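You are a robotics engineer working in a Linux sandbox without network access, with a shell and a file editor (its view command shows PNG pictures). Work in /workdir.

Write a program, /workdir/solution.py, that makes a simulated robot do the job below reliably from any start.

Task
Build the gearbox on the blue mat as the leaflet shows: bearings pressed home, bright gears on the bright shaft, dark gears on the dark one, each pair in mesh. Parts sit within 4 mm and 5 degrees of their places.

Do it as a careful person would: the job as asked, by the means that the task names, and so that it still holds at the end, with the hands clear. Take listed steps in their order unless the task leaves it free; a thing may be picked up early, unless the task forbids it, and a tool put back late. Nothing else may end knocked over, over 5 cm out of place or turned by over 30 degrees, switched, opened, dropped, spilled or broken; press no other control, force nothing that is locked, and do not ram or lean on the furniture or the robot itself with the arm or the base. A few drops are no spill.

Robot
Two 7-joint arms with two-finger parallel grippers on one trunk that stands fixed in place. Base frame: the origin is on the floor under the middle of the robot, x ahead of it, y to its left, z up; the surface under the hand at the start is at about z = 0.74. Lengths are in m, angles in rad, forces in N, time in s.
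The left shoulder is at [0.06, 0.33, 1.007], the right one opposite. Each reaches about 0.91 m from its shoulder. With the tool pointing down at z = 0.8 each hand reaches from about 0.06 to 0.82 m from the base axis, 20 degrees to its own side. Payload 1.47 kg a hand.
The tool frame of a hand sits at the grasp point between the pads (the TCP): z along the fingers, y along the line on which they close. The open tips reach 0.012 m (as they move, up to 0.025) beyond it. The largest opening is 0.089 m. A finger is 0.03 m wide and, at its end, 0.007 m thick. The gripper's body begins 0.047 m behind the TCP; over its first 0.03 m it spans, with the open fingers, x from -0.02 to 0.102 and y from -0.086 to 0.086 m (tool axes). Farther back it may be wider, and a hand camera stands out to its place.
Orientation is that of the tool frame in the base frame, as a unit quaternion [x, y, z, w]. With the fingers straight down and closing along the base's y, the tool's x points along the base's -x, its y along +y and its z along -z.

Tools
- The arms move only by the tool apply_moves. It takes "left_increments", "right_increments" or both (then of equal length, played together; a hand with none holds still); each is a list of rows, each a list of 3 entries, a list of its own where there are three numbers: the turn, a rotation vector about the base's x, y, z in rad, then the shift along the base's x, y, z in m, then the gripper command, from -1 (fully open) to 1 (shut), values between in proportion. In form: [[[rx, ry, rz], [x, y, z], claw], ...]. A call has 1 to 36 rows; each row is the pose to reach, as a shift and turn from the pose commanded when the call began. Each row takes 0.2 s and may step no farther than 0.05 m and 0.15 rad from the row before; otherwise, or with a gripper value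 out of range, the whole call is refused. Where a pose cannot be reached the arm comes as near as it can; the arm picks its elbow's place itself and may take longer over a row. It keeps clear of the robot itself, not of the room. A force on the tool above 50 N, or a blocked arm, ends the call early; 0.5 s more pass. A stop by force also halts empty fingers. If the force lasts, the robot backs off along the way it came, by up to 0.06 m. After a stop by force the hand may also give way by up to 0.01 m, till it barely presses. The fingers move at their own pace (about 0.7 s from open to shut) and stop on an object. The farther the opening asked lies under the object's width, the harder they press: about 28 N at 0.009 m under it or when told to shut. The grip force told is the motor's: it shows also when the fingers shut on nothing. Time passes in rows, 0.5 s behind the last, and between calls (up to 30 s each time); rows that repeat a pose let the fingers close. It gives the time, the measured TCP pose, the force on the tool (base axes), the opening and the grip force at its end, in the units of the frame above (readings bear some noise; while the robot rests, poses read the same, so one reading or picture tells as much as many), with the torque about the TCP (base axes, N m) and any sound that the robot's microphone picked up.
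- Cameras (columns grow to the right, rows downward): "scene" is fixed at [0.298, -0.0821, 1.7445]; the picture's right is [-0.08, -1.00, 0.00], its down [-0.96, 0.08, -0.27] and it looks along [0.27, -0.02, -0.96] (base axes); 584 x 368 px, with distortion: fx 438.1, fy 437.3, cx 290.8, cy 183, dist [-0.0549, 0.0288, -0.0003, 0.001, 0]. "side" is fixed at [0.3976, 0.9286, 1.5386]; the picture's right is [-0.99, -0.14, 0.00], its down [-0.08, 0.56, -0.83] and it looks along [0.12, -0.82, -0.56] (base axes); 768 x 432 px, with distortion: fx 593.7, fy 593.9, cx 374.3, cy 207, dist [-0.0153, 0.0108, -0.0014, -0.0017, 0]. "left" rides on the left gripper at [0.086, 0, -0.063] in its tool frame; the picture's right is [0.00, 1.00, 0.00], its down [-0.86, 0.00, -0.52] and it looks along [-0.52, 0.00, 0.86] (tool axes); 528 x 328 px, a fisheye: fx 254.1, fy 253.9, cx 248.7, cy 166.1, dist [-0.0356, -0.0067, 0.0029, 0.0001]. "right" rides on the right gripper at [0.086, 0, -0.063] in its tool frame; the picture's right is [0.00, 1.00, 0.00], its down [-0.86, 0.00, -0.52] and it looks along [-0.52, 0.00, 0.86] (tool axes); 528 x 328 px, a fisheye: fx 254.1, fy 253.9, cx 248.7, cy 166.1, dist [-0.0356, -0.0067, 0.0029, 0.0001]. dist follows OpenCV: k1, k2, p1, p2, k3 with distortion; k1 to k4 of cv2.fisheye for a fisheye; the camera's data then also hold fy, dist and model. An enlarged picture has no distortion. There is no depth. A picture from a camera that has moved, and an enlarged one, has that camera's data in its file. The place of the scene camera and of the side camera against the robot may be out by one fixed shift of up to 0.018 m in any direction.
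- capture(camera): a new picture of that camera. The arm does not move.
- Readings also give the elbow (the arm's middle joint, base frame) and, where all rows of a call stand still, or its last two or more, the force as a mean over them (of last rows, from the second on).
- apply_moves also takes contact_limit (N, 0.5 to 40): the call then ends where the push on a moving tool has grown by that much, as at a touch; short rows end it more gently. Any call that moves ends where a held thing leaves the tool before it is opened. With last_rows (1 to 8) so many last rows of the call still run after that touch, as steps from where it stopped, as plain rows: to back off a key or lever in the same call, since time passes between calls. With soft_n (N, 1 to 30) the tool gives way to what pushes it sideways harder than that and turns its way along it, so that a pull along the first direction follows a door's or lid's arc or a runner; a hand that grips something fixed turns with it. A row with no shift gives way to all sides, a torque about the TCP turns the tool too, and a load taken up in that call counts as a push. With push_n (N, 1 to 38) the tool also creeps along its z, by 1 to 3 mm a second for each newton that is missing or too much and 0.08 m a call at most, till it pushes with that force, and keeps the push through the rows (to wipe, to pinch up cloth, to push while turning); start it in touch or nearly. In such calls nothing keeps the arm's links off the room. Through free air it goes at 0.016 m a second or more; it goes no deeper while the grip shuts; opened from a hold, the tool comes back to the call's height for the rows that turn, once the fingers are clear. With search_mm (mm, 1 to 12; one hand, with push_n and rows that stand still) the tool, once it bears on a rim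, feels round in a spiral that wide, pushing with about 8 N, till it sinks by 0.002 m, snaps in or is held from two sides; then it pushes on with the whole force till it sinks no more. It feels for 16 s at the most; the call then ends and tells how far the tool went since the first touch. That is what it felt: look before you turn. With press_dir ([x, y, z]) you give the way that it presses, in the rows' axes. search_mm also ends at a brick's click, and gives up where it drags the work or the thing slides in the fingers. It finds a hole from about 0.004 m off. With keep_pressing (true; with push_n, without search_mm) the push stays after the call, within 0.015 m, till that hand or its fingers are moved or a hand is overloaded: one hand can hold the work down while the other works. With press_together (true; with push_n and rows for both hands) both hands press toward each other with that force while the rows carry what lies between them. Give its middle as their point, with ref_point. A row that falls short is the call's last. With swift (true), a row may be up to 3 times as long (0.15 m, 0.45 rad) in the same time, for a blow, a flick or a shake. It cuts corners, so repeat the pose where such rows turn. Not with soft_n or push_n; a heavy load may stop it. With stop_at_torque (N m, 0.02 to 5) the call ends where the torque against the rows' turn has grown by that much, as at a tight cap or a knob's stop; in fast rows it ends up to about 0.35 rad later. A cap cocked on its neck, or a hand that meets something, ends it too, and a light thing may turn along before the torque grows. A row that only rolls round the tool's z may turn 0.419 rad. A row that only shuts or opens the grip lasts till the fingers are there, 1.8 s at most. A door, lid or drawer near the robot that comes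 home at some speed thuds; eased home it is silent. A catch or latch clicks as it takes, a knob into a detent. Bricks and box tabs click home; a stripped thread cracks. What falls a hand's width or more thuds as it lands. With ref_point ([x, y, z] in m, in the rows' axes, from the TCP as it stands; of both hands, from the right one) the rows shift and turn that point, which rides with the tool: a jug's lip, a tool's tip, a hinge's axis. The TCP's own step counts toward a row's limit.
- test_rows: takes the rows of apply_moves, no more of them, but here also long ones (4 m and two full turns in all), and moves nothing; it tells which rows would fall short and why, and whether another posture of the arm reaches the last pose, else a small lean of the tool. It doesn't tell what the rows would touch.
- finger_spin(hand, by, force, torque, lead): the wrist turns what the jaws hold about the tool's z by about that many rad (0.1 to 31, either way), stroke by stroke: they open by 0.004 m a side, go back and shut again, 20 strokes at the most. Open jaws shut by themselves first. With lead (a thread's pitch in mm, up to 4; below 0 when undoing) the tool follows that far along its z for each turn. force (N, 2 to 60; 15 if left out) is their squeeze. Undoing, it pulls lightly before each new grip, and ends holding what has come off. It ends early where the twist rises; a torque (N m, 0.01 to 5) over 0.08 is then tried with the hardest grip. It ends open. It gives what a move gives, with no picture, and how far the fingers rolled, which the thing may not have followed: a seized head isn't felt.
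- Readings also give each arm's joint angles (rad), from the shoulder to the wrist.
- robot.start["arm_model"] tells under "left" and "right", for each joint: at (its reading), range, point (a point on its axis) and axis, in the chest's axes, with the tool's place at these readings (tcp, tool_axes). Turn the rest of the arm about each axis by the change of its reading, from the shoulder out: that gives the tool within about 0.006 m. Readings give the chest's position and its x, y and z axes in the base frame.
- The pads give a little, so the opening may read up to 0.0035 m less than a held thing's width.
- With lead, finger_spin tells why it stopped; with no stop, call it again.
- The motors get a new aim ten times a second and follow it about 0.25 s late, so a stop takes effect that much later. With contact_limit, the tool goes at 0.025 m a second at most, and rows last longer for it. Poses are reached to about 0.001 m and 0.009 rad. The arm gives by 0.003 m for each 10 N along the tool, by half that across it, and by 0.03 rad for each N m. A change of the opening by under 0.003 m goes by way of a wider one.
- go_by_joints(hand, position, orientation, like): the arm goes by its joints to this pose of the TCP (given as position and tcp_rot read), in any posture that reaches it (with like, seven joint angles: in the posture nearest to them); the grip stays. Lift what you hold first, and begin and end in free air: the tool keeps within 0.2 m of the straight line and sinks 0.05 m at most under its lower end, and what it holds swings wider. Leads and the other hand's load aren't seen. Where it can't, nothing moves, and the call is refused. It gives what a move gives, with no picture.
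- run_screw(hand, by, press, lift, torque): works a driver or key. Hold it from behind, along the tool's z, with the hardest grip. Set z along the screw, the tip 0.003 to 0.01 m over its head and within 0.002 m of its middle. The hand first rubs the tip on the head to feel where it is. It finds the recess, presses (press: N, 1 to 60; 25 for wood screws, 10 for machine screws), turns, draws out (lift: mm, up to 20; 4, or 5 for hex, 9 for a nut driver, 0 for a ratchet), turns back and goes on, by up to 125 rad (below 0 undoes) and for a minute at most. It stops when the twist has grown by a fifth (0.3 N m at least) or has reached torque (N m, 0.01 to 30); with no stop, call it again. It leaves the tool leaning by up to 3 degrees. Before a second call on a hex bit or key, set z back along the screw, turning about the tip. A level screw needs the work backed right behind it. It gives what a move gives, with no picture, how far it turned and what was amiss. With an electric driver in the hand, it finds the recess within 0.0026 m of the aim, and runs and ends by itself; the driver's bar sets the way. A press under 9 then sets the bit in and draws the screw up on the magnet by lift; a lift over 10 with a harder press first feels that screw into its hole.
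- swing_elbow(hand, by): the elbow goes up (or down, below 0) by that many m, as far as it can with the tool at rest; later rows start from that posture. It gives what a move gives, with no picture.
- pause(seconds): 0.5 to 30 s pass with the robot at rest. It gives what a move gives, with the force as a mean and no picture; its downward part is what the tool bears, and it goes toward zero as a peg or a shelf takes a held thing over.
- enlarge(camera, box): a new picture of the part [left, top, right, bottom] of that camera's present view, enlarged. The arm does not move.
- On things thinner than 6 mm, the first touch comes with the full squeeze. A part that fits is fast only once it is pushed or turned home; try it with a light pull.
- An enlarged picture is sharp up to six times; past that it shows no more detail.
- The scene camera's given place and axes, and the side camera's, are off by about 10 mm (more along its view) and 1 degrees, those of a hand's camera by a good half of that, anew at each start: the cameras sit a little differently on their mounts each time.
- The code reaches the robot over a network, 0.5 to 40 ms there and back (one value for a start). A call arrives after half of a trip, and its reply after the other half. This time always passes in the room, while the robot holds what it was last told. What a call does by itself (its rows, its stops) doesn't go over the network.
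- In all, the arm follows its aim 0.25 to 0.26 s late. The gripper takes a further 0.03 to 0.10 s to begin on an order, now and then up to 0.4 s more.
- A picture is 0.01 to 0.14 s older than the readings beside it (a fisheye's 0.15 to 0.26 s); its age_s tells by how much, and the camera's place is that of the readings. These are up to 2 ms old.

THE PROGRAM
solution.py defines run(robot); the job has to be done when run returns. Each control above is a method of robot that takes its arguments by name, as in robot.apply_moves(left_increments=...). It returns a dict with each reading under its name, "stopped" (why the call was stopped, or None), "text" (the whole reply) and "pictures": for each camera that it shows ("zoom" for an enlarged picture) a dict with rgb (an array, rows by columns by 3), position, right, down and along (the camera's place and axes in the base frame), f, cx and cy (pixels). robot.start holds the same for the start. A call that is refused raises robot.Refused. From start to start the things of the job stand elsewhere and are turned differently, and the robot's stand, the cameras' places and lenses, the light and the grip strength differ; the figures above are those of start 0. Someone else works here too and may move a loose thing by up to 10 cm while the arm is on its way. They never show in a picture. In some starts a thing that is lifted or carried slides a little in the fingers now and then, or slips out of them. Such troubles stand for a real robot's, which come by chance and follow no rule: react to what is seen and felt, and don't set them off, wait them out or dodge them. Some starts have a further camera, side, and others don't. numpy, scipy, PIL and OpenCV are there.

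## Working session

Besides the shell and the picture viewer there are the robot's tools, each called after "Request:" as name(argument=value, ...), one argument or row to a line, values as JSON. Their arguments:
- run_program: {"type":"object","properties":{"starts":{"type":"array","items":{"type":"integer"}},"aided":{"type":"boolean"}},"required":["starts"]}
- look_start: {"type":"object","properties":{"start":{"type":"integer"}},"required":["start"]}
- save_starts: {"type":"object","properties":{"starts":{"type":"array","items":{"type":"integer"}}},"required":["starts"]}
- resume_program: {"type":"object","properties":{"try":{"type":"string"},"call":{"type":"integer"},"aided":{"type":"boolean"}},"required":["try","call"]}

Start 0 reads:
time: 0.0
left_position: [0.4413, 0.1387, 1.0358]
left_tcp_rot: [0.0, 1.0, 0.0, 0.0]
left_ft_force: [0.3, -0.2, 0.6]
left_torque: [0.03, 0.0, 0.04]
left_grip_width: 0.0888
left_grasp_force: 0.1
left_joint angles: [1.306, -0.25, -0.754, 2.028, -0.176, 1.302, -2.527]
left_elbow: [0.0856, 0.3744, 1.3008]
right_position: [0.4843, -0.3737, 1.017]
right_tcp_rot: [0.0, 1.0, 0.0, 0.0]
right_ft_force: [0.8, 0.0, -0.6]
right_torque: [0.0, 0.03, 0.01]
right_grip_width: 0.0887
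right_grasp_force: 0.1
right_joint angles: [-1.269, -0.365, 1.021, 2.07, 0.323, 1.283, 2.768]
right_elbow: [0.0792, -0.2393, 1.2902]
chest position: [0.0001, -0.0001, 1.0069]
chest axes: [[1.0, 0.0, 0.0], [0.0, 1.0, 0.0], [0.0, 0.0, 1.0]]
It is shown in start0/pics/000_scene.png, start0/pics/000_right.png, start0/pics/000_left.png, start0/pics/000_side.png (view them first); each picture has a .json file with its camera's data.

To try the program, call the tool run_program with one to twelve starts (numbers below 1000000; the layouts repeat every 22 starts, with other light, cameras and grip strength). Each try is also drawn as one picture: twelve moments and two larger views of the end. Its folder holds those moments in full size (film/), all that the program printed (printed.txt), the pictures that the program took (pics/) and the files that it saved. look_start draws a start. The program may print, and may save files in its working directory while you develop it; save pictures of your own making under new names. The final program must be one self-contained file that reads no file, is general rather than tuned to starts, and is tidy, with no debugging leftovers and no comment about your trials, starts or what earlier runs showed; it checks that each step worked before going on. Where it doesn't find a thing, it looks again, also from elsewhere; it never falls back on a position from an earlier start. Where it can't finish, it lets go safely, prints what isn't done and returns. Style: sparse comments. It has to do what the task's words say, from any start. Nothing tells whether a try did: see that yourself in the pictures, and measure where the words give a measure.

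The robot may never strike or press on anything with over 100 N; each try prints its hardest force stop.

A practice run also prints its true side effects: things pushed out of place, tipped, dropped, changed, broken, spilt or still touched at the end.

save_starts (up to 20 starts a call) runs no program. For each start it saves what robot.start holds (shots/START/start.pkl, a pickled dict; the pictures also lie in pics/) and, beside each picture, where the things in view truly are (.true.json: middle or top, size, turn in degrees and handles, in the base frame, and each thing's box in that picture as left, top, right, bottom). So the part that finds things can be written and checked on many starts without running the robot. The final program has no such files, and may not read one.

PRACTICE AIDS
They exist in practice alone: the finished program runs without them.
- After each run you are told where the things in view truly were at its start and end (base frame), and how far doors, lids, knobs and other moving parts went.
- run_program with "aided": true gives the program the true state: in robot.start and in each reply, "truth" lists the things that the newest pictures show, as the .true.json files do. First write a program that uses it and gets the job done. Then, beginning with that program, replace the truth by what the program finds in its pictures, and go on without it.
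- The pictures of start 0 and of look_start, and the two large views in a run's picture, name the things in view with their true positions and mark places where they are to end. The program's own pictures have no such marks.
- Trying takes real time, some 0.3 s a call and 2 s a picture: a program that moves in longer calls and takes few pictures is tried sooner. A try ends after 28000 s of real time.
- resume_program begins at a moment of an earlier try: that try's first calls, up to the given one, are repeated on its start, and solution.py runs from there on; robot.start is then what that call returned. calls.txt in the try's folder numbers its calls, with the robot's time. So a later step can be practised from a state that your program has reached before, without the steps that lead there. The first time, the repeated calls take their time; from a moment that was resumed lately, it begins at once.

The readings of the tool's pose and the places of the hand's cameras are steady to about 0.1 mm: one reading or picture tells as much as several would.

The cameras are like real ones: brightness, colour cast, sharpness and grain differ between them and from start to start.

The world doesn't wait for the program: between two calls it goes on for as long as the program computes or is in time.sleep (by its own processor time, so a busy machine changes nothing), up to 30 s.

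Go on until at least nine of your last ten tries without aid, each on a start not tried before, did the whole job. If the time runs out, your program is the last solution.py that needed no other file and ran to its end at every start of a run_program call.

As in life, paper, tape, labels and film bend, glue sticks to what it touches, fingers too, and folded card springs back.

```bash
cd /workdir; ls -laR . | head -60; for f in start0/pics/*.json; do echo $f; cat $f; echo; done; nproc; free -g; python3 -c "import cv2, scipy, numpy; print(cv2.__version__, scipy.__version__, numpy.__version__)"
```

```text
.:
total 16
drwxr-xr-x  4 agent agent 4096 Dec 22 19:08 .
drwxr-xr-x 22 root  root  4096 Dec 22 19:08 ..
drwxr-xr-x  2 agent agent 4096 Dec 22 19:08 pics
drwxr-xr-x  3 agent agent 4096 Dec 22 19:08 start0

./pics:
total 8
drwxr-xr-x 2 agent agent 4096 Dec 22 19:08 .
drwxr-xr-x 4 agent agent 4096 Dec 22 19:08 ..

./start0:
total 12
drwxr-xr-x 3 agent agent 4096 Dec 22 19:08 .
drwxr-xr-x 4 agent agent 4096 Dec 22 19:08 ..
drwxr-xr-x 2 agent agent 4096 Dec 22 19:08 pics

./start0/pics:
total 1248
drwxr-xr-x 2 agent agent   4096 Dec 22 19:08 .
drwxr-xr-x 3 agent agent   4096 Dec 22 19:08 ..
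-rw-r--r-- 1 agent agent    270 Jan  1  1970 000_left.json
-rw-r--r-- 1 agent agent 270501 Jan  1  1970 000_left.png
-rw-r--r-- 1 agent agent    270 Jan  1  1970 000_right.json
-rw-r--r-- 1 agent agent 240238 Jan  1  1970 000_right.png
-rw-r--r-- 1 agent agent    276 Jan  1  1970 000_scene.json
-rw-r--r-- 1 agent agent 300847 Jan  1  1970 000_scene.png
-rw-r--r-- 1 agent agent    279 Jan  1  1970 000_side.json
-rw-r--r-- 1 agent agent 433792 Jan  1  1970 000_side.png
start0/pics/000_left.json
{"position": [0.356, 0.1386, 1.0988], "right": [-0.0003, 1.0, -0.0001], "down": [0.8565, 0.0003, 0.516], "along": [0.516, 0.0001, -0.8565], "f": 254.1, "cx": 248.7, "cy": 166.1, "fy": 253.9, "dist": [-0.0356, -0.0067, 0.0029, 0.0001], "model": "fisheye", "age_s": 0.222}
start0/pics/000_right.json
{"position": [0.3982, -0.373, 1.0802], "right": [-0.0006, 1.0, 0.0001], "down": [0.8566, 0.0005, 0.516], "along": [0.516, 0.0003, -0.8566], "f": 254.1, "cx": 248.7, "cy": 166.1, "fy": 253.9, "dist": [-0.0356, -0.0067, 0.0029, 0.0001], "model": "fisheye", "age_s": 0.228}
start0/pics/000_scene.json
{"position": [0.298, -0.0821, 1.7445], "right": [-0.0827, -0.9966, 0.0], "down": [-0.9598, 0.0796, -0.2693], "along": [0.2684, -0.0223, -0.963], "f": 438.1, "cx": 290.8, "cy": 183.0, "fy": 437.3, "dist": [-0.0549, 0.0288, -0.0003, 0.001, 0], "model": "radial", "age_s": 0.116}
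start0/pics/000_side.json
{"position": [0.3976, 0.9286, 1.5386], "right": [-0.9899, -0.1421, 0.0], "down": [-0.0801, 0.5582, -0.8259], "along": [0.1174, -0.8175, -0.5639], "f": 593.7, "cx": 374.3, "cy": 207.0, "fy": 593.9, "dist": [-0.0153, 0.0108, -0.0014, -0.0017, 0], "model": "radial", "age_s": 0.115}
2
               total        used        free      shared  buff/cache   available
Mem:               3           0           3           0           0           3
Swap:              0           0           0
4.12.0 1.16.1 2.3.5
```

View /workdir/start0/pics/000_scene.png

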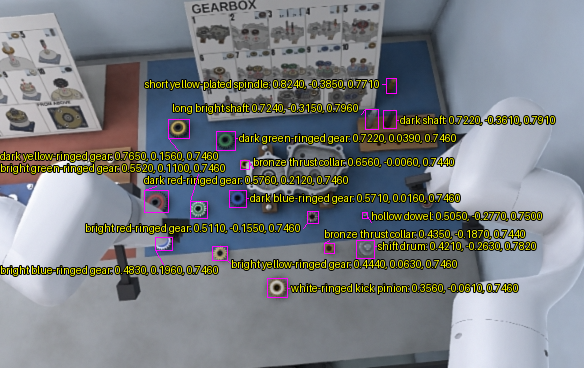

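View /workdir/start0/pics/000_right.png

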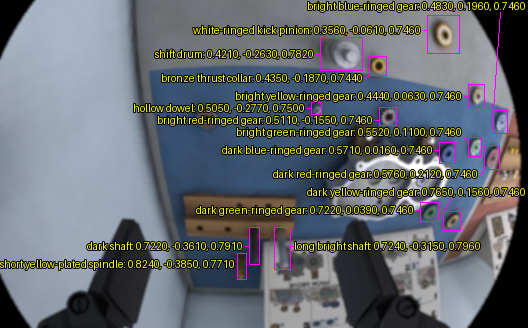

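View /workdir/start0/pics/000_left.png

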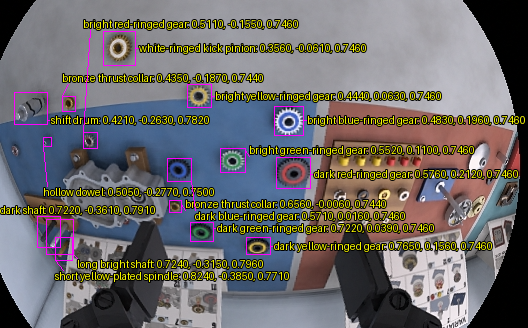

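View /workdir/start0/pics/000_side.png

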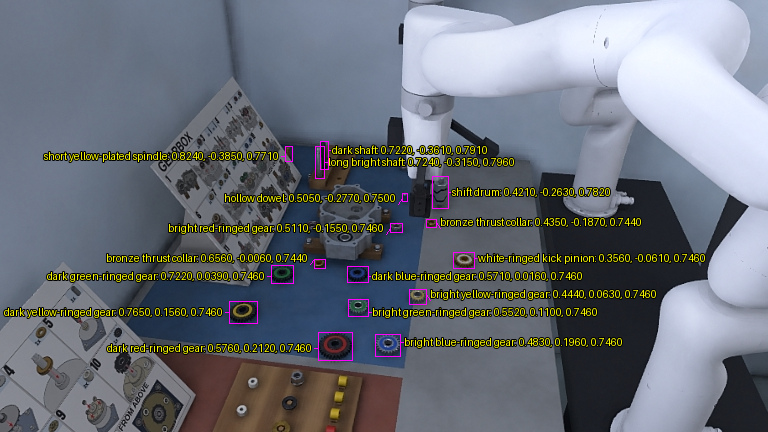

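```bash
cd /workdir; cat > solution.py <<'EOF'
import numpy as np, pickle
from PIL import Image
def run(robot):
    print({k:(v if k not in ('pictures',) else list(v)) for k,v in robot.start.items()})
    print([m for m in dir(robot) if not m.startswith('_')])
    boxes={'a':[180,0,390,130],'b':[185,0,290,65],'c':[280,0,385,65],'d':[190,50,295,120],'e':[280,50,385,120],'f':[235,125,355,225],'g':[345,70,455,160]}
    for k,b in boxes.items():
        r=robot.enlarge(camera='scene',box=b)
        p=r['pictures']['zoom']
        print(k,p['rgb'].shape,{a:c for a,c in p.items() if a!='rgb'})
        Image.fromarray(p['rgb']).save(f'z_{k}.png')
    print(r['text'])
EOF
```

```text
(no output)
```

Request:
run_program(
  starts=[0],
  aided=true,
)

```text
start 0: the program ran to its end; ended at 1 s after 7 calls; force stops 0; side effects: none; picture: runs/001_start0/film.png
truly, at the start (base frame, m): long bright shaft middle [0.724, -0.315, 0.796], turned -92.0 degrees; dark shaft middle [0.722, -0.361, 0.791], turned -92.0 degrees; short yellow-plated spindle middle [0.824, -0.385, 0.771], turned -159.0 degrees; shift drum middle [0.421, -0.263, 0.782], turned 140.0 degrees; bronze thrust collar middle [0.656, -0.006, 0.744], turned 32.0 degrees; bronze thrust collar middle [0.435, -0.187, 0.744], turned -73.0 degrees; hollow dowel middle [0.505, -0.277, 0.75], turned 101.0 degrees; bright red-ringed gear middle [0.511, -0.155, 0.746], turned 157.0 degrees; dark red-ringed gear middle [0.576, 0.212, 0.746], turned 47.0 degrees; bright yellow-ringed gear middle [0.444, 0.063, 0.746], turned 79.0 degrees; dark yellow-ringed gear middle [0.765, 0.156, 0.746], turned 63.0 degrees; bright green-ringed gear middle [0.552, 0.11, 0.746], turned 88.0 degrees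; dark green-ringed gear middle [0.722, 0.039, 0.746], turned -107.0 degrees; bright blue-ringed gear middle [0.483, 0.196, 0.746], turned 162.0 degrees; dark blue-ringed gear middle [0.571, 0.016, 0.746], turned -3.0 degrees; white-ringed kick pinion middle [0.356, -0.061, 0.746], turned 1.0 degrees
truly, at the end (base frame, m): long bright shaft middle [0.724, -0.315, 0.796], turned -92.0 degrees; dark shaft middle [0.722, -0.361, 0.791], turned -92.0 degrees; short yellow-plated spindle middle [0.824, -0.385, 0.771], turned -159.0 degrees; shift drum middle [0.421, -0.263, 0.782], turned 140.0 degrees; bronze thrust collar middle [0.656, -0.006, 0.744], turned 32.0 degrees; hollow dowel middle [0.752, -0.324, 0.75], turned 87.0 degrees; bronze thrust collar middle [0.435, -0.187, 0.744], turned -73.0 degrees; hollow dowel middle [0.505, -0.277, 0.75], turned 101.0 degrees; bright red-ringed gear middle [0.511, -0.155, 0.746], turned 157.0 degrees; dark red-ringed gear middle [0.576, 0.212, 0.746], turned 47.0 degrees; bright yellow-ringed gear middle [0.444, 0.063, 0.746], turned 79.0 degrees; dark yellow-ringed gear middle [0.765, 0.156, 0.746], turned 63.0 degrees; bright green-ringed gear middle [0.552, 0.11, 0.746], turned 88.0 degrees; dark green-ringed gear middle [0.722, 0.039, 0.746], turned -107.0 degrees; bright blue-ringed gear middle [0.483, 0.196, 0.746], turned 162.0 degrees; dark blue-ringed gear middle [0.571, 0.016, 0.746], turned -3.0 degrees
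.02458, 2.05949], [-3.05433, 3.05433], [-0.05236, 3.15905], [-3.05433, 3.05433], [-1.65806, 3.10669], [-3.05433, 3.05433]], 'point': [[0.06, -0.33, 0.0], [0.06, -0.33, 0.0], [0.029, -0.2303, 0.2738], [0.0793, -0.2414, 0.2835], [0.4135, -0.3458, 0.2567], [0.4135, -0.3458, 0.2567], [0.4843, -0.3735, 0.1597]], 'axis': [[0.0, 0.0, 1.0], [0.9548, 0.2972, 0.0], [-0.1059, 0.3403, 0.9343], [0.2615, 0.9161, -0.304], [0.8929, -0.3492, -0.2842], [0.3643, 0.9313, 0.0], [0.0001, 0.0, -1.0]], 'slides': [False, False, False, False, False, False, False], 'tcp': [0.4844, -0.3735, 0.0099], 'tool_axes': [[-1.0, 0.0, -0.0001], [0.0, 1.0, 0.0], [0.0001, 0.0, -1.0]]}}}
['Refused', 'start']
a (372, 584, 3) {'position': array([ 0.298 , -0.0821,  1.7445]), 'right': array([-0.0827, -0.9966,  0.    ]), 'down': array([-0.9598,  0.0796, -0.2693]), 'along': array([ 0.2684, -0.0223, -0.963 ]), 'f': 1204.3, 'cx': 308.5, 'cy': 514.1, 'age_s': 0.133}
b (372, 584, 3) {'position': array([ 0.298 , -0.0821,  1.7445]), 'right': array([-0.0827, -0.9966,  0.    ]), 'down': array([-0.9598,  0.0796, -0.2693]), 'along': array([ 0.2684, -0.0223, -0.963 ]), 'f': 2406.8, 'cx': 588.5, 'cy': 1021.3, 'age_s': 0.106}
c (372, 584, 3) {'position': array([ 0.298 , -0.0821,  1.7445]), 'right': array([-0.0827, -0.9966,  0.    ]), 'down': array([-0.9598,  0.0796, -0.2693]), 'along': array([ 0.2684, -0.0223, -0.963 ]), 'f': 2412.4, 'cx': 60.5, 'cy': 1022.5, 'age_s': 0.123}
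d (372, 584, 3) {'position': array([ 0.298 , -0.0821,  1.7445]), 'right': array([-0.0827, -0.9966,  0.    ]), 'down': array([-0.9598,  0.0796, -0.2693]), 'along': array([ 0.2684, -0.0223, -0.963 ]), 'f': 2293.0, 'cx': 546.9, 'cy': 702.7, 'age_s': 0.13}
e (372, 584, 3) {'position': array([ 0.298 , -0.0821,  1.7445]), 'right': array([-0.0827, -0.9966,  0.    ]), 'down': array([-0.9598,  0.0796, -0.2693]), 'along': array([ 0.2684, -0.0223, -0.963 ]), 'f': 2298.4, 'cx': 71.9, 'cy': 703.5, 'age_s': 0.117}
f (372, 584, 3) {'position': array([ 0.298 , -0.0821,  1.7445]), 'right': array([-0.0827, -0.9966,  0.    ]), 'down': array([-0.9598,  0.0796, -0.2693]), 'along': array([ 0.2684, -0.0223, -0.963 ]), 'f': 1625.2, 'cx': 276.4, 'cy': 215.8, 'age_s': 0.114}
g (372, 584, 3) {'position': array([ 0.298 , -0.0821,  1.7445]), 'right': array([-0.0827, -0.9966,  0.    ]), 'down': array([-0.9598,  0.0796, -0.2693]), 'along': array([ 0.2684, -0.0223, -0.963 ]), 'f': 1789.0, 'cx': -157.1, 'cy': 466.5, 'age_s': 0.13}
4.08 times; it has an f, cx and cy of its own
```

Request:
save_starts(
  starts=[0,1,2,3,4,5,6,7,8,9],
)

```text
shots/0: start.pkl, pics/000_scene.true.json, pics/000_right.true.json, pics/000_left.true.json, pics/000_side.true.json
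shots/1: start.pkl, pics/000_scene.true.json, pics/000_right.true.json, pics/000_left.true.json, pics/000_side.true.json
shots/2: start.pkl, pics/000_scene.true.json, pics/000_right.true.json, pics/000_left.true.json, pics/000_side.true.json
shots/3: start.pkl, pics/000_scene.true.json, pics/000_right.true.json, pics/000_left.true.json, pics/000_side.true.json
shots/4: start.pkl, pics/000_scene.true.json, pics/000_right.true.json, pics/000_left.true.json, pics/000_side.true.json
shots/5: start.pkl, pics/000_scene.true.json, pics/000_right.true.json, pics/000_left.true.json, pics/000_side.true.json
shots/6: start.pkl, pics/000_scene.true.json, pics/000_right.true.json, pics/000_left.true.json, pics/000_side.true.json
shots/7: start.pkl, pics/000_scene.true.json, pics/000_right.true.json, pics/000_left.true.json, pics/000_side.true.json
shots/8: start.pkl, pics/000_scene.true.json, pics/000_right.true.json, pics/000_left.true.json, pics/000_side.true.json
shots/9: start.pkl, pics/000_scene.true.json, pics/000_right.true.json, pics/000_left.true.json, pics/000_side.true.json
```

```bash
cd /workdir; ls -R runs | head -50; cat runs/001_start0/printed.txt | head -c 7000; cat shots/0/pics/000_scene.true.json
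```

```text
runs:
001_start0

runs/001_start0:
calls.txt
film
film.png
pics
printed.txt
solution.py
z_a.png
z_b.png
z_c.png
z_d.png
z_e.png
z_f.png
z_g.png

runs/001_start0/film:
00_0s.png
01_0s.png
02_0s.png
03_0s.png
04_0s.png
05_0s.png
06_1s.png
07_1s.png
08_1s.png
09_1s.png
10_1s.png
11_1s.png

runs/001_start0/pics:
000_left.json
000_left.png
000_right.json
000_right.png
000_scene.json
000_scene.png
000_side.json
000_side.png
001_zoom.json
001_zoom.png
002_zoom.json
002_zoom.png
003_zoom.json
003_zoom.png
004_zoom.json
004_zoom.png
005_zoom.json
{'stopped': None, 'text': 'time: 0.0\nleft_position: [0.4413, 0.1387, 1.0358]\nleft_tcp_rot: [0.0, 1.0, 0.0, 0.0]\nleft_ft_force: [0.3, -0.2, 0.6]\nleft_torque: [0.03, 0.0, 0.04]\nleft_grip_width: 0.0888\nleft_grasp_force: 0.1\nleft_joint angles: [1.306, -0.25, -0.754, 2.028, -0.176, 1.302, -2.527]\nleft_elbow: [0.0856, 0.3744, 1.3008]\nright_position: [0.4843, -0.3737, 1.017]\nright_tcp_rot: [0.0, 1.0, 0.0, 0.0]\nright_ft_force: [0.8, 0.0, -0.6]\nright_torque: [0.0, 0.03, 0.01]\nright_grip_width: 0.0887\nright_grasp_force: 0.1\nright_joint angles: [-1.269, -0.365, 1.021, 2.07, 0.323, 1.283, 2.768]\nright_elbow: [0.0792, -0.2393, 1.2902]\nchest position: [0.0001, -0.0001, 1.0069]\nchest axes: [[1.0, 0.0, 0.0], [0.0, 1.0, 0.0], [0.0, 0.0, 1.0]]', 'time': 0.0, 'left_position': [0.4413, 0.1387, 1.0358], 'left_tcp_rot': [0.0, 1.0, 0.0, 0.0], 'left_ft_force': [0.3, -0.2, 0.6], 'left_torque': [0.03, 0.0, 0.04], 'left_grip_width': 0.0888, 'left_grasp_force': 0.1, 'left_joint angles': [1.306, -0.25, -0.754, 2.028, -0.176, 1.302, -2.527], 'left_elbow': [0.0856, 0.3744, 1.3008], 'right_position': [0.4843, -0.3737, 1.017], 'right_tcp_rot': [0.0, 1.0, 0.0, 0.0], 'right_ft_force': [0.8, 0.0, -0.6], 'right_torque': [0.0, 0.03, 0.01], 'right_grip_width':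 0.0887, 'right_grasp_force': 0.1, 'right_joint angles': [-1.269, -0.365, 1.021, 2.07, 0.323, 1.283, 2.768], 'right_elbow': [0.0792, -0.2393, 1.2902], 'chest position': [0.0001, -0.0001, 1.0069], 'chest axes': [[1.0, 0.0, 0.0], [0.0, 1.0, 0.0], [0.0, 0.0, 1.0]], 'truth': [{'name': 'long bright shaft', 'centre': [0.724, -0.315, 0.796], 'size': [0.018, 0.018, 0.102], 'yaw': -92.0, 'tilt': 0, 'foot_top_z': [0.745, 0.847]}, {'name': 'dark shaft', 'centre': [0.722, -0.361, 0.791], 'size': [0.018, 0.018, 0.092], 'yaw': -92.0, 'tilt': 0, 'foot_top_z': [0.745, 0.837]}, {'name': 'short yellow-plated spindle', 'centre': [0.824, -0.385, 0.771], 'size': [0.018, 0.018, 0.062], 'yaw': -159.0, 'tilt': 0, 'foot_top_z': [0.74, 0.801]}, {'name': 'shift drum', 'centre': [0.421, -0.263, 0.782], 'size': [0.032, 0.031, 0.084], 'yaw': 140.0, 'tilt': 0, 'foot_top_z': [0.74, 0.824]}, {'name': 'bronze thrust collar', 'centre': [0.656, -0.006, 0.744], 'size': [0.022, 0.022, 0.009], 'yaw': 32.0, 'tilt': 0, 'foot_top_z': [0.74, 0.749]}, {'name': 'bronze thrust collar', 'centre': [0.435, -0.187, 0.744], 'size': [0.022, 0.022, 0.009], 'yaw': -73.0, 'tilt': 0, 'foot_top_z': [0.74, 0.749]}, {'name': 'hollow dowel', 'centre': [0.505, -0.277, 0.75], 'size': [0.01, 0.01, 0.02], 'yaw': 101.0, 'tilt': 0, 'foot_top_z': [0.74, 0.76]}, {'name': 'bright red-ringed gear', 'centre': [0.511, -0.155, 0.746], 'size': [0.026, 0.027, 0.012], 'yaw': 157.0, 'tilt': 0, 'foot_top_z': [0.74, 0.752]}, {'name': 'dark red-ringed gear', 'centre': [0.576, 0.212, 0.746], 'size': [0.059, 0.059, 0.012], 'yaw': 47.0, 'tilt': 0, 'foot_top_z': [0.74, 0.752]}, {'name': 'bright yellow-ringed gear', 'centre': [0.444, 0.063, 0.746], 'size': [0.034, 0.034, 0.012], 'yaw': 79.0, 'tilt': 0, 'foot_top_z': [0.74, 0.752]}, {'name': 'dark yellow-ringed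 gear', 'centre': [0.765, 0.156, 0.746], 'size': [0.052, 0.052, 0.012], 'yaw': 63.0, 'tilt': 0, 'foot_top_z': [0.74, 0.752]}, {'name': 'bright green-ringed gear', 'centre': [0.552, 0.11, 0.746], 'size': [0.039, 0.039, 0.012], 'yaw': 88.0, 'tilt': 0, 'foot_top_z': [0.74, 0.752]}, {'name': 'dark green-ringed gear', 'centre': [0.722, 0.039, 0.746], 'size': [0.046, 0.046, 0.012], 'yaw': -107.0, 'tilt': 0, 'foot_top_z': [0.74, 0.752]}, {'name': 'bright blue-ringed gear', 'centre': [0.483, 0.196, 0.746], 'size': [0.044, 0.045, 0.012], 'yaw': 162.0, 'tilt': 0, 'foot_top_z': [0.74, 0.752]}, {'name': 'dark blue-ringed gear', 'centre': [0.571, 0.016, 0.746], 'size': [0.041, 0.041, 0.012], 'yaw': -3.0, 'tilt': 0, 'foot_top_z': [0.74, 0.752]}, {'name': 'white-ringed kick pinion', 'centre': [0.356, -0.061, 0.746], 'size': [0.043, 0.043, 0.012], 'yaw': 1.0, 'tilt': 0, 'foot_top_z': [0.74, 0.752]}], 'pictures': ['scene', 'right', 'left', 'side'], 'arm_model': {'left': {'at': [1.30498, -0.25028, -0.75346, 2.02877, -0.17663, 1.30149, -2.52671], 'range': [[-3.05433, 3.05433], [-2.02458, 2.05949], [-3.05433, 3.05433], [-0.05236, 3.15905], [-3.05433, 3.05433], [-1.65806, 3.10669], [-3.05433, 3.05433]], 'point': [[0.06, 0.33, 0.0], [0.06, 0.33, 0.0], [0.0409, 0.4, 0.2839], [0.0853, 0.3737, 0.2934], [0.3795, 0.1826, 0.2757], [0.3795, 0.1826, 0.2757], [0.4415, 0.1388, 0.1787]], 'axis': [[0.0, 0.0, -1.0], [0.9649, 0.2627, 0.0], [0.0651, -0.239, -0.9688], [0.5297, 0.8311, -0.1695], [-0.7874, 0.5561, 0.2662], [0.5769, 0.8168, -0.0001], [0.0002, 0.0, 1.0]], 'slides': [False, False, False, False, False, False, False], 'tcp': [0.4415, 0.1388, 0.0289], 'tool_axes': [[-1.0, 0.0, 0.0002], [0.0, 1.0, 0.0], [-0.0002, 0.0, -1.0]]}, 'right': {'at': [-1.26903, -0.36442, 1.02154, 2.07031, 0.32271, 1.28247, 2.76879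], 'range': [[-3.05433, 3.05433], [-2.02458, 2.05949], [-3.05433, 3.05433], [-0.05236, 3.15905], [-3.05433, 3.05433], [-1.65806, 3.10669], [-3.05433, 3.05433]], 'point': [[0.06, -0.33, 0.0], [0.06, -0.33, 0.0], [0.029, -0.2303, 0.2738], [0.0793, -0.2414, 0.2835], [0.4135, -0.3458, 0.2567], [0.4135, -0.3458, 0.2567], [0.4843, -0.3735, 0.1597]], 'axis': [[0.0, 0.0, 1.0], [0.9548, 0.2972, 0.0], [-0.1059, 0.3403, 0.9343], [0.2615, 0.9161, -0.304], [0.8929, -0.3492, -0.2842], [0.3643, 0.9313, 0.0], [0.0001, 0.0, -1.0]], 'slides': [False, False, False, False, False, False, False], 'tcp': [0.4844, -0.3735, 0.0099], 'tool_axes': [[-1.0, 0.0, -0.0001], [0.0, 1.0, 0.0], [0.0001, 0.0, -1.0]]}}}
['Refused', 'start']
a (372, 584, 3) {'position': array([ 0.298 , -0.0821,  1.7445]), 'right': array([-0.0827, -0.9966,  0.    ]), 'down': array([-0.9598,  0.0796, -0.2693]), 'along': array([ 0.2684, -0.0223, -0.963 ]), 'f': 1204.3, 'cx': 308.5, 'cy': 514.1, 'age_s': 0.133}
b (372, 584, 3) {'position': array([ 0.298 , -0.0821,  1.7445]), 'right': array([-0.0827, -0.9966,  0.    ]), 'down': array([-0.9598,  0.0796, -0.2693]), 'along': array([ 0.2684, -0.0223, -0.963 ]), 'f': 2406.8, 'cx': 588.5, 'cy': 1021.3, 'age_s': 0.106}
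c (372, 584, 3) {'position': array([ 0.298 , -0.0821,  1.7445]), 'right': array([-0.0827, -0.9966,  0.    ]), 'down': array([-0.9598,  0.0796, -0.2693]), 'along': array([ 0.2684, -0.0223, -0.963 ]), 'f': 2412.4, 'cx': 60.5, 'cy': 1022.5, 'age_s': 0.123}
d (372, 584, 3) {'position': array([ 0.298 , -0.0821,  1.7445]), 'right': array([-0.0827, -0.9966,  0.    ]), 'down': array([-0.9598,  0.0796, -0.2693]), 'along': array([ 0.2684, -0.0223, -0.963 ]), 'f': 2293.0, 'cx': 546.9, 'cy': 702.7, 'age_s': 0.13}
e (372, 584, 3) {'position': array([ 0.298 , -0.0821,  1.7445]), 'right': array([-0.0827, -0.9966,  0.    ]), 'down': array([-0.9598,  0.0796, -0.2693]), 'along': array([ 0.2684, -0.0223, -0.963 ]), 'f': 2298.4, 'cx': 71.9, 'cy': 703.5, 'age_s': 0.117}
f (372, 584, 3) {'position': array([ 0.298 , -0.0821,  1.7445]), 'right': array([-0.0827, -0.9966,  0.    ]), 'down': array([-0.9598,  0.0796, -{"time_s": 0.0, "things": [{"name": "long bright shaft", "centre": [0.724, -0.315, 0.796], "size": [0.018, 0.018, 0.102], "yaw": -92.0, "tilt": 0, "foot_top_z": [0.745, 0.847], "box": [365, 109, 378, 129]}, {"name": "dark shaft", "centre": [0.722, -0.361, 0.791], "size": [0.018, 0.018, 0.092], "yaw": -92.0, "tilt": 0, "foot_top_z": [0.745, 0.837], "box": [383, 110, 396, 128]}, {"name": "short yellow-plated spindle", "centre": [0.824, -0.385, 0.771], "size": [0.018, 0.018, 0.062], "yaw": -159.0, "tilt": 0, "foot_top_z": [0.74, 0.801], "box": [386, 78, 396, 93]}, {"name": "shift drum", "centre": [0.421, -0.263, 0.782], "size": [0.032, 0.031, 0.084], "yaw": 140.0, "tilt": 0, "foot_top_z": [0.74, 0.824], "box": [356, 240, 374, 258]}, {"name": "bronze thrust collar", "centre": [0.656, -0.006, 0.744], "size": [0.022, 0.022, 0.009], "yaw": 32.0, "tilt": 0, "foot_top_z": [0.74, 0.749], "box":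 [240, 160, 249, 169]}, {"name": "bronze thrust collar", "centre": [0.435, -0.187, 0.744], "size": [0.022, 0.022, 0.009], "yaw": -73.0, "tilt": 0, "foot_top_z": [0.74, 0.749], "box": [324, 243, 334, 253]}, {"name": "hollow dowel", "centre": [0.505, -0.277, 0.75], "size": [0.01, 0.01, 0.02], "yaw": 101.0, "tilt": 0, "foot_top_z": [0.74, 0.76], "box": [362, 212, 367, 218]}, {"name": "bright red-ringed gear", "centre": [0.511, -0.155, 0.746], "size": [0.026, 0.027, 0.012], "yaw": 157.0, "tilt": 0, "foot_top_z": [0.74, 0.752], "box": [307, 211, 318, 223]}, {"name": "dark red-ringed gear", "centre": [0.576, 0.212, 0.746], "size": [0.059, 0.059, 0.012], "yaw": 47.0, "tilt": 0, "foot_top_z": [0.74, 0.752], "box": [144, 190, 168, 212]}, {"name": "bright yellow-ringed gear", "centre": [0.444, 0.063, 0.746], "size": [0.034, 0.034, 0.012], "yaw": 79.0, "tilt": 0, "foot_top_z": [0.74, 0.752], "box": [212, 246, 227, 260]}, {"name": "dark yellow-ringed gear", "centre": [0.765, 0.156, 0.746], "size": [0.052, 0.052, 0.012], "yaw": 63.0, "tilt": 0, "foot_top_z": [0.74, 0.752], "box": [168, 119, 189, 138]}, {"name": "bright green-ringed gear", "centre": [0.552, 0.11, 0.746], "size": [0.039, 0.039, 0.012], "yaw": 88.0, "tilt": 0, "foot_top_z": [0.74, 0.752], "box": [190, 201, 207, 218]}, {"name": "dark green-ringed gear", "centre": [0.722, 0.039, 0.746], "size": [0.046, 0.046, 0.012], "yaw": -107.0, "tilt": 0, "foot_top_z": [0.74, 0.752], "box": [216, 131, 235, 150]}, {"name": "bright blue-ringed gear", "centre": [0.483, 0.196, 0.746], "size": [0.044, 0.045, 0.012], "yaw": 162.0, "tilt": 0, "foot_top_z": [0.74, 0.752], "box": [155, 237, 172, 250]}, {"name": "dark blue-ringed gear", "centre": [0.571, 0.016, 0.746], "size": [0.041, 0.041, 0.012], "yaw": -3.0, "tilt": 0, "foot_top_z": [0.74,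 0.752], "box": [229, 190, 246, 207]}, {"name": "white-ringed kick pinion", "centre": [0.356, -0.061, 0.746], "size": [0.043, 0.043, 0.012], "yaw": 1.0, "tilt": 0, "foot_top_z": [0.74, 0.752], "box": [267, 278, 287, 297]}]}
```

View /workdir/runs/001_start0/z_a.png

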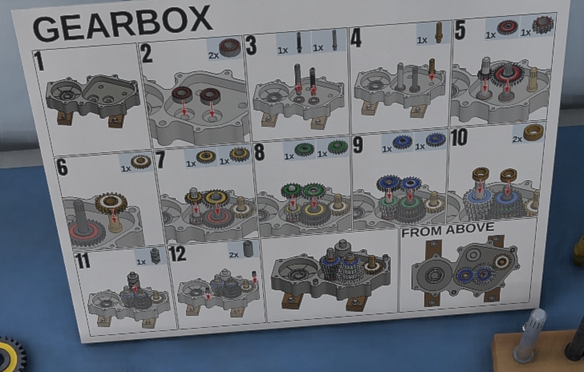

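```bash
cd /workdir; mkdir -p tmp; cat > mont.py <<'EOF'
import sys
from PIL import Image
def mont(files,cols,out,scale=1.0):
    ims=[Image.open(f).convert('RGB') for f in files]
    ims=[i.resize((int(i.width*scale),int(i.height*scale)),Image.LANCZOS) if scale!=1 else i for i in ims]
    w=max(i.width for i in ims);h=max(i.height for i in ims)
    rows=(len(ims)+cols-1)//cols
    M=Image.new('RGB',(w*cols,h*rows))
    for k,i in enumerate(ims): M.paste(i,((k%cols)*w,(k//cols)*h))
    M.save(out)
if __name__=='__main__':
    mont(sys.argv[4:],int(sys.argv[2]),sys.argv[1],float(sys.argv[3]))
EOF
cd runs/001_start0; python3 ../../mont.py ../../tmp/m.png 2 1.3 z_b.png z_c.png z_d.png z_e.png; python3 ../../mont.py ../../tmp/m2.png 2 1.3 z_f.png z_g.png
```

```text
(no output)
```

View /workdir/tmp/m.png

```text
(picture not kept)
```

View /workdir/tmp/m2.png

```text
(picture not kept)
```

View /workdir/runs/001_start0/film.png

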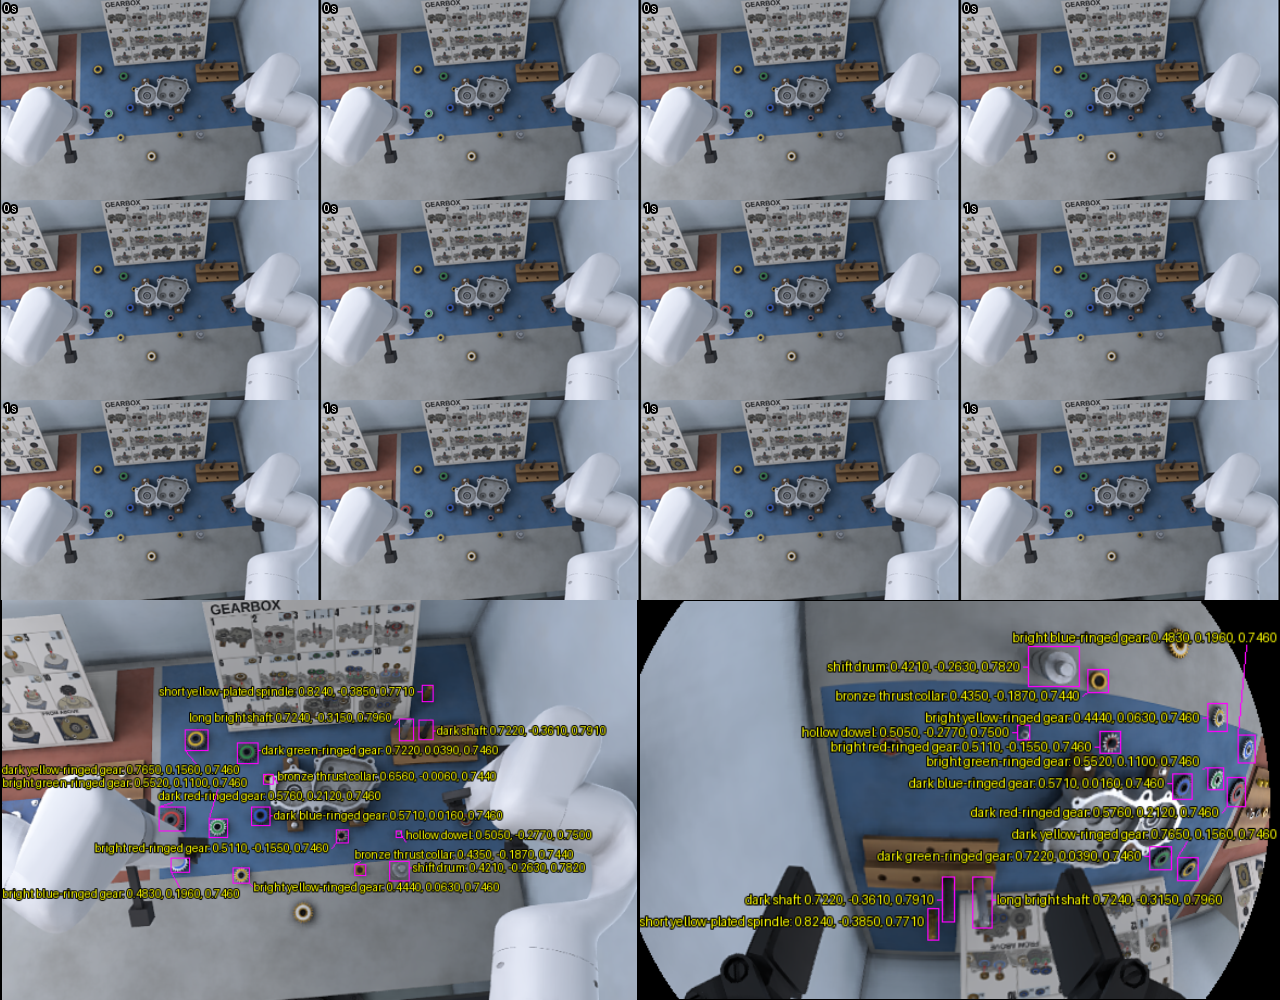

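```bash
cd /workdir; python3 mont.py tmp/m.png 3 1.0 shots/{0,1,2,3,4,5,6,7,8}/pics/000_scene.png; python3 - <<'EOF'
import json,glob,pickle
for s in range(10):
    st=pickle.load(open(f'shots/{s}/start.pkl','rb'))
    print(s,list(st['pictures']),st['left_position'],st['right_position'],st['chest position'], st['pictures']['scene']['position'], st['pictures']['scene']['rgb'].shape, st['pictures']['left']['rgb'].shape,st['pictures']['left']['f'],st['pictures']['left'].get('model'))
    T={}
    for f in glob.glob(f'shots/{s}/pics/*.true.json'):
        for t in json.load(open(f))['things']:
            T[(t['name'],tuple(t['centre']))]=t
    if s<4:
      for k in sorted(T): print('   ',k,T[k]['size'],T[k]['tilt'],T[k]['foot_top_z'])
    else: print(len(T), set(k[0] for k in T if 'gear' not in k[0]))
EOF
```

```text
0 ['scene', 'right', 'left', 'side'] [0.4413, 0.1387, 1.0358] [0.4843, -0.3737, 1.017] [0.0001, -0.0001, 1.0069] [ 0.298  -0.0821  1.7445] (368, 584, 3) (328, 528, 3) 254.1 fisheye
    ('bright blue-ringed gear', (0.483, 0.196, 0.746)) [0.044, 0.045, 0.012] 0 [0.74, 0.752]
    ('bright green-ringed gear', (0.552, 0.11, 0.746)) [0.039, 0.039, 0.012] 0 [0.74, 0.752]
    ('bright red-ringed gear', (0.511, -0.155, 0.746)) [0.026, 0.027, 0.012] 0 [0.74, 0.752]
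    ('bright yellow-ringed gear', (0.444, 0.063, 0.746)) [0.034, 0.034, 0.012] 0 [0.74, 0.752]
    ('bronze thrust collar', (0.435, -0.187, 0.744)) [0.022, 0.022, 0.009] 0 [0.74, 0.749]
    ('bronze thrust collar', (0.656, -0.006, 0.744)) [0.022, 0.022, 0.009] 0 [0.74, 0.749]
    ('dark blue-ringed gear', (0.571, 0.016, 0.746)) [0.041, 0.041, 0.012] 0 [0.74, 0.752]
    ('dark green-ringed gear', (0.722, 0.039, 0.746)) [0.046, 0.046, 0.012] 0 [0.74, 0.752]
    ('dark red-ringed gear', (0.576, 0.212, 0.746)) [0.059, 0.059, 0.012] 0 [0.74, 0.752]
    ('dark shaft', (0.722, -0.361, 0.791)) [0.018, 0.018, 0.092] 0 [0.745, 0.837]
    ('dark yellow-ringed gear', (0.765, 0.156, 0.746)) [0.052, 0.052, 0.012] 0 [0.74, 0.752]
    ('hollow dowel', (0.505, -0.277, 0.75)) [0.01, 0.01, 0.02] 0 [0.74, 0.76]
    ('long bright shaft', (0.724, -0.315, 0.796)) [0.018, 0.018, 0.102] 0 [0.745, 0.847]
    ('shift drum', (0.421, -0.263, 0.782)) [0.032, 0.031, 0.084] 0 [0.74, 0.824]
    ('short yellow-plated spindle', (0.824, -0.385, 0.771)) [0.018, 0.018, 0.062] 0 [0.74, 0.801]
    ('white-ringed kick pinion', (0.356, -0.061, 0.746)) [0.043, 0.043, 0.012] 0 [0.74, 0.752]
1 ['scene', 'right', 'left', 'side'] [0.4455, 0.1255, 1.0454] [0.415, -0.2693, 1.0327] [0.0001, 0.0001, 1.007] [0.3152 0.0069 1.7618] (368, 584, 3) (328, 528, 3) 254.1 fisheye
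    ('bright blue-ringed gear', (0.404, -0.007, 0.746)) [0.044, 0.045, 0.012] 0 [0.74, 0.752]
    ('bright green-ringed gear', (0.732, 0.228, 0.746)) [0.039, 0.039, 0.012] 0 [0.74, 0.752]
    ('bright red-ringed gear', (0.619, 0.03, 0.746)) [0.026, 0.027, 0.012] 0 [0.74, 0.752]
    ('bright yellow-ringed gear', (0.42, 0.069, 0.746)) [0.034, 0.034, 0.012] 0 [0.74, 0.752]
    ('bronze thrust collar', (0.522, -0.323, 0.744)) [0.022, 0.022, 0.009] 0 [0.74, 0.749]
    ('bronze thrust collar', (0.702, -0.238, 0.744)) [0.022, 0.022, 0.009] 0 [0.74, 0.749]
    ('dark blue-ringed gear', (0.543, 0.075, 0.746)) [0.041, 0.041, 0.012] 0 [0.74, 0.752]
    ('dark green-ringed gear', (0.451, -0.17, 0.746)) [0.046, 0.046, 0.012] 0 [0.74, 0.752]
    ('dark red-ringed gear', (0.638, 0.141, 0.746)) [0.059, 0.059, 0.012] 0 [0.74, 0.752]
    ('dark shaft', (0.71, -0.378, 0.791)) [0.018, 0.018, 0.092] 0 [0.745, 0.837]
    ('dark yellow-ringed gear', (0.685, 0.051, 0.746)) [0.052, 0.052, 0.012] 0 [0.74, 0.752]
    ('hollow dowel', (0.436, -0.266, 0.75)) [0.01, 0.01, 0.02] 0 [0.74, 0.76]
    ('long bright shaft', (0.716, -0.333, 0.796)) [0.018, 0.018, 0.102] 0 [0.745, 0.847]
    ('shift drum', (0.482, -0.377, 0.782)) [0.032, 0.031, 0.084] 0 [0.74, 0.824]
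    ('short yellow-plated spindle', (0.655, -0.412, 0.781)) [0.018, 0.018, 0.062] 0 [0.75, 0.811]
    ('white-ringed kick pinion', (0.885, 0.173, 0.746)) [0.043, 0.043, 0.012] 0 [0.74, 0.752]
2 ['scene', 'right', 'left', 'side'] [0.3591, 0.1562, 1.1055] [0.4072, -0.2201, 1.0926] [0.0002, -0.0, 1.007] [0.1508 0.1345 2.0912] (368, 584, 3) (328, 528, 3) 254.1 fisheye
    ('bright blue-ringed gear', (0.401, -0.149, 0.746)) [0.044, 0.045, 0.012] 0 [0.74, 0.752]
    ('bright green-ringed gear', (0.727, 0.154, 0.746)) [0.039, 0.039, 0.012] 0 [0.74, 0.752]
    ('bright red-ringed gear', (0.389, 0.042, 0.746)) [0.026, 0.027, 0.012] 0 [0.74, 0.752]
    ('bright yellow-ringed gear', (0.578, 0.063, 0.746)) [0.034, 0.034, 0.012] 0 [0.74, 0.752]
    ('bronze thrust collar', (0.574, -0.258, 0.744)) [0.022, 0.022, 0.009] 0 [0.74, 0.749]
    ('bronze thrust collar', (0.717, -0.142, 0.744)) [0.022, 0.022, 0.009] 0 [0.74, 0.749]
    ('dark blue-ringed gear', (0.349, 0.132, 0.746)) [0.041, 0.041, 0.012] 0 [0.74, 0.752]
    ('dark green-ringed gear', (0.66, 0.011, 0.746)) [0.046, 0.046, 0.012] 0 [0.74, 0.752]
    ('dark red-ringed gear', (0.473, -0.034, 0.746)) [0.059, 0.059, 0.012] 0 [0.74, 0.752]
    ('dark shaft', (0.698, -0.309, 0.791)) [0.018, 0.018, 0.092] 0 [0.745, 0.837]
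    ('dark yellow-ringed gear', (0.64, 0.171, 0.746)) [0.052, 0.052, 0.012] 0 [0.74, 0.752]
    ('hollow dowel', (0.567, 0.002, 0.75)) [0.01, 0.01, 0.02] 0 [0.74, 0.76]
    ('hollow dowel', (0.726, -0.051, 0.75)) [0.01, 0.01, 0.02] 0 [0.74, 0.76]
    ('long bright shaft', (0.695, -0.263, 0.796)) [0.018, 0.018, 0.102] 0 [0.745, 0.847]
    ('shift drum', (0.432, -0.276, 0.782)) [0.032, 0.031, 0.084] 0 [0.74, 0.824]
    ('short yellow-plated spindle', (0.592, -0.308, 0.771)) [0.018, 0.018, 0.062] 0 [0.74, 0.801]
3 ['scene', 'right', 'left', 'side'] [0.4182, 0.1983, 1.0382] [0.4416, -0.1386, 1.0525] [-0.0001, -0.0001, 1.0071] [ 0.2379 -0.1583  2.0391] (368, 584, 3) (328, 528, 3) 254.1 fisheye
    ('bright blue-ringed gear', (0.486, -0.136, 0.746)) [0.044, 0.045, 0.012] 0 [0.74, 0.752]
    ('bright green-ringed gear', (0.618, 0.167, 0.746)) [0.039, 0.039, 0.012] 0 [0.74, 0.752]
    ('bright red-ringed gear', (0.726, 0.134, 0.746)) [0.026, 0.027, 0.012] 0 [0.74, 0.752]
    ('bright yellow-ringed gear', (0.758, 0.06, 0.746)) [0.034, 0.034, 0.012] 0 [0.74, 0.752]
    ('bronze thrust collar', (0.59, -0.252, 0.744)) [0.022, 0.022, 0.009] 0 [0.74, 0.749]
    ('bronze thrust collar', (0.662, -0.246, 0.744)) [0.022, 0.022, 0.009] 0 [0.74, 0.749]
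    ('dark blue-ringed gear', (0.653, 0.079, 0.746)) [0.041, 0.041, 0.012] 0 [0.74, 0.752]
    ('dark green-ringed gear', (0.573, 0.083, 0.746)) [0.046, 0.046, 0.012] 0 [0.74, 0.752]
    ('dark red-ringed gear', (0.491, 0.171, 0.746)) [0.059, 0.059, 0.012] 0 [0.74, 0.752]
    ('dark shaft', (0.773, -0.294, 0.791)) [0.018, 0.018, 0.092] 0 [0.745, 0.837]
    ('dark yellow-ringed gear', (0.874, 0.205, 0.746)) [0.052, 0.052, 0.012] 0 [0.74, 0.752]
    ('hollow dowel', (0.386, -0.158, 0.75)) [0.01, 0.01, 0.02] 0 [0.74, 0.76]
    ('hollow dowel', (0.667, -0.341, 0.75)) [0.01, 0.01, 0.02] 0 [0.74, 0.76]
    ('long bright shaft', (0.773, -0.248, 0.796)) [0.018, 0.018, 0.102] 0 [0.745, 0.847]
    ('shift drum', (0.643, -0.4, 0.782)) [0.032, 0.031, 0.084] 0 [0.74, 0.824]
    ('short yellow-plated spindle', (0.514, -0.39, 0.771)) [0.018, 0.018, 0.062] 0 [0.74, 0.801]
4 ['scene', 'right', 'left', 'side'] [0.4606, 0.0449, 0.9772] [0.4207, -0.2683, 1.0385] [0.0002, -0.0, 1.007] [ 0.3214 -0.2293  1.863 ] (368, 584, 3) (328, 528, 3) 254.1 fisheye
16 {'bronze thrust collar', 'short yellow-plated spindle', 'dark shaft', 'shift drum', 'hollow dowel', 'long bright shaft'}
5 ['scene', 'right', 'left', 'side'] [0.3587, 0.157, 1.0951] [0.4291, -0.1735, 1.0705] [-0.0001, -0.0, 1.0072] [ 0.5091 -0.0055  1.8364] (368, 584, 3) (328, 528, 3) 254.1 fisheye
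16 {'bronze thrust collar', 'short yellow-plated spindle', 'dark shaft', 'shift drum', 'hollow dowel', 'long bright shaft', 'white-ringed kick pinion'}
6 ['scene', 'right', 'left', 'side'] [0.4334, 0.1617, 1.0256] [0.4342, -0.1604, 1.0349] [-0.0001, 0.0002, 1.0071] [ 0.2292 -0.0645  1.7748] (368, 584, 3) (328, 528, 3) 254.1 fisheye
16 {'bronze thrust collar', 'short yellow-plated spindle', 'dark shaft', 'shift drum', 'hollow dowel', 'long bright shaft', 'white-ringed kick pinion'}
7 ['scene', 'right', 'left', 'side'] [0.4003, 0.2326, 1.1067] [0.4202, -0.1936, 1.0494] [0.0, 0.0001, 1.0069] [0.3096 0.138  1.7574] (368, 584, 3) (328, 528, 3) 254.1 fisheye
16 {'bronze thrust collar', 'short yellow-plated spindle', 'dark shaft', 'shift drum', 'hollow dowel', 'long bright shaft'}
8 ['scene', 'right', 'left', 'side'] [0.422, 0.1896, 1.0136] [0.4154, -0.2038, 1.0885] [0.0, -0.0001, 1.007] [0.5674 0.1682 1.7768] (368, 584, 3) (328, 528, 3) 254.1 fisheye
16 {'bronze thrust collar', 'short yellow-plated spindle', 'dark shaft', 'shift drum', 'hollow dowel', 'long bright shaft'}
9 ['scene', 'right', 'left', 'side'] [0.3854, 0.0695, 1.0741] [0.4849, -0.2444, 0.9982] [0.0001, -0.0, 1.0071] [ 0.822  -0.116   1.7511] (368, 584, 3) (328, 528, 3) 254.1 fisheye
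16 {'bronze thrust collar', 'short yellow-plated spindle', 'dark shaft', 'shift drum', 'hollow dowel', 'long bright shaft'}
```

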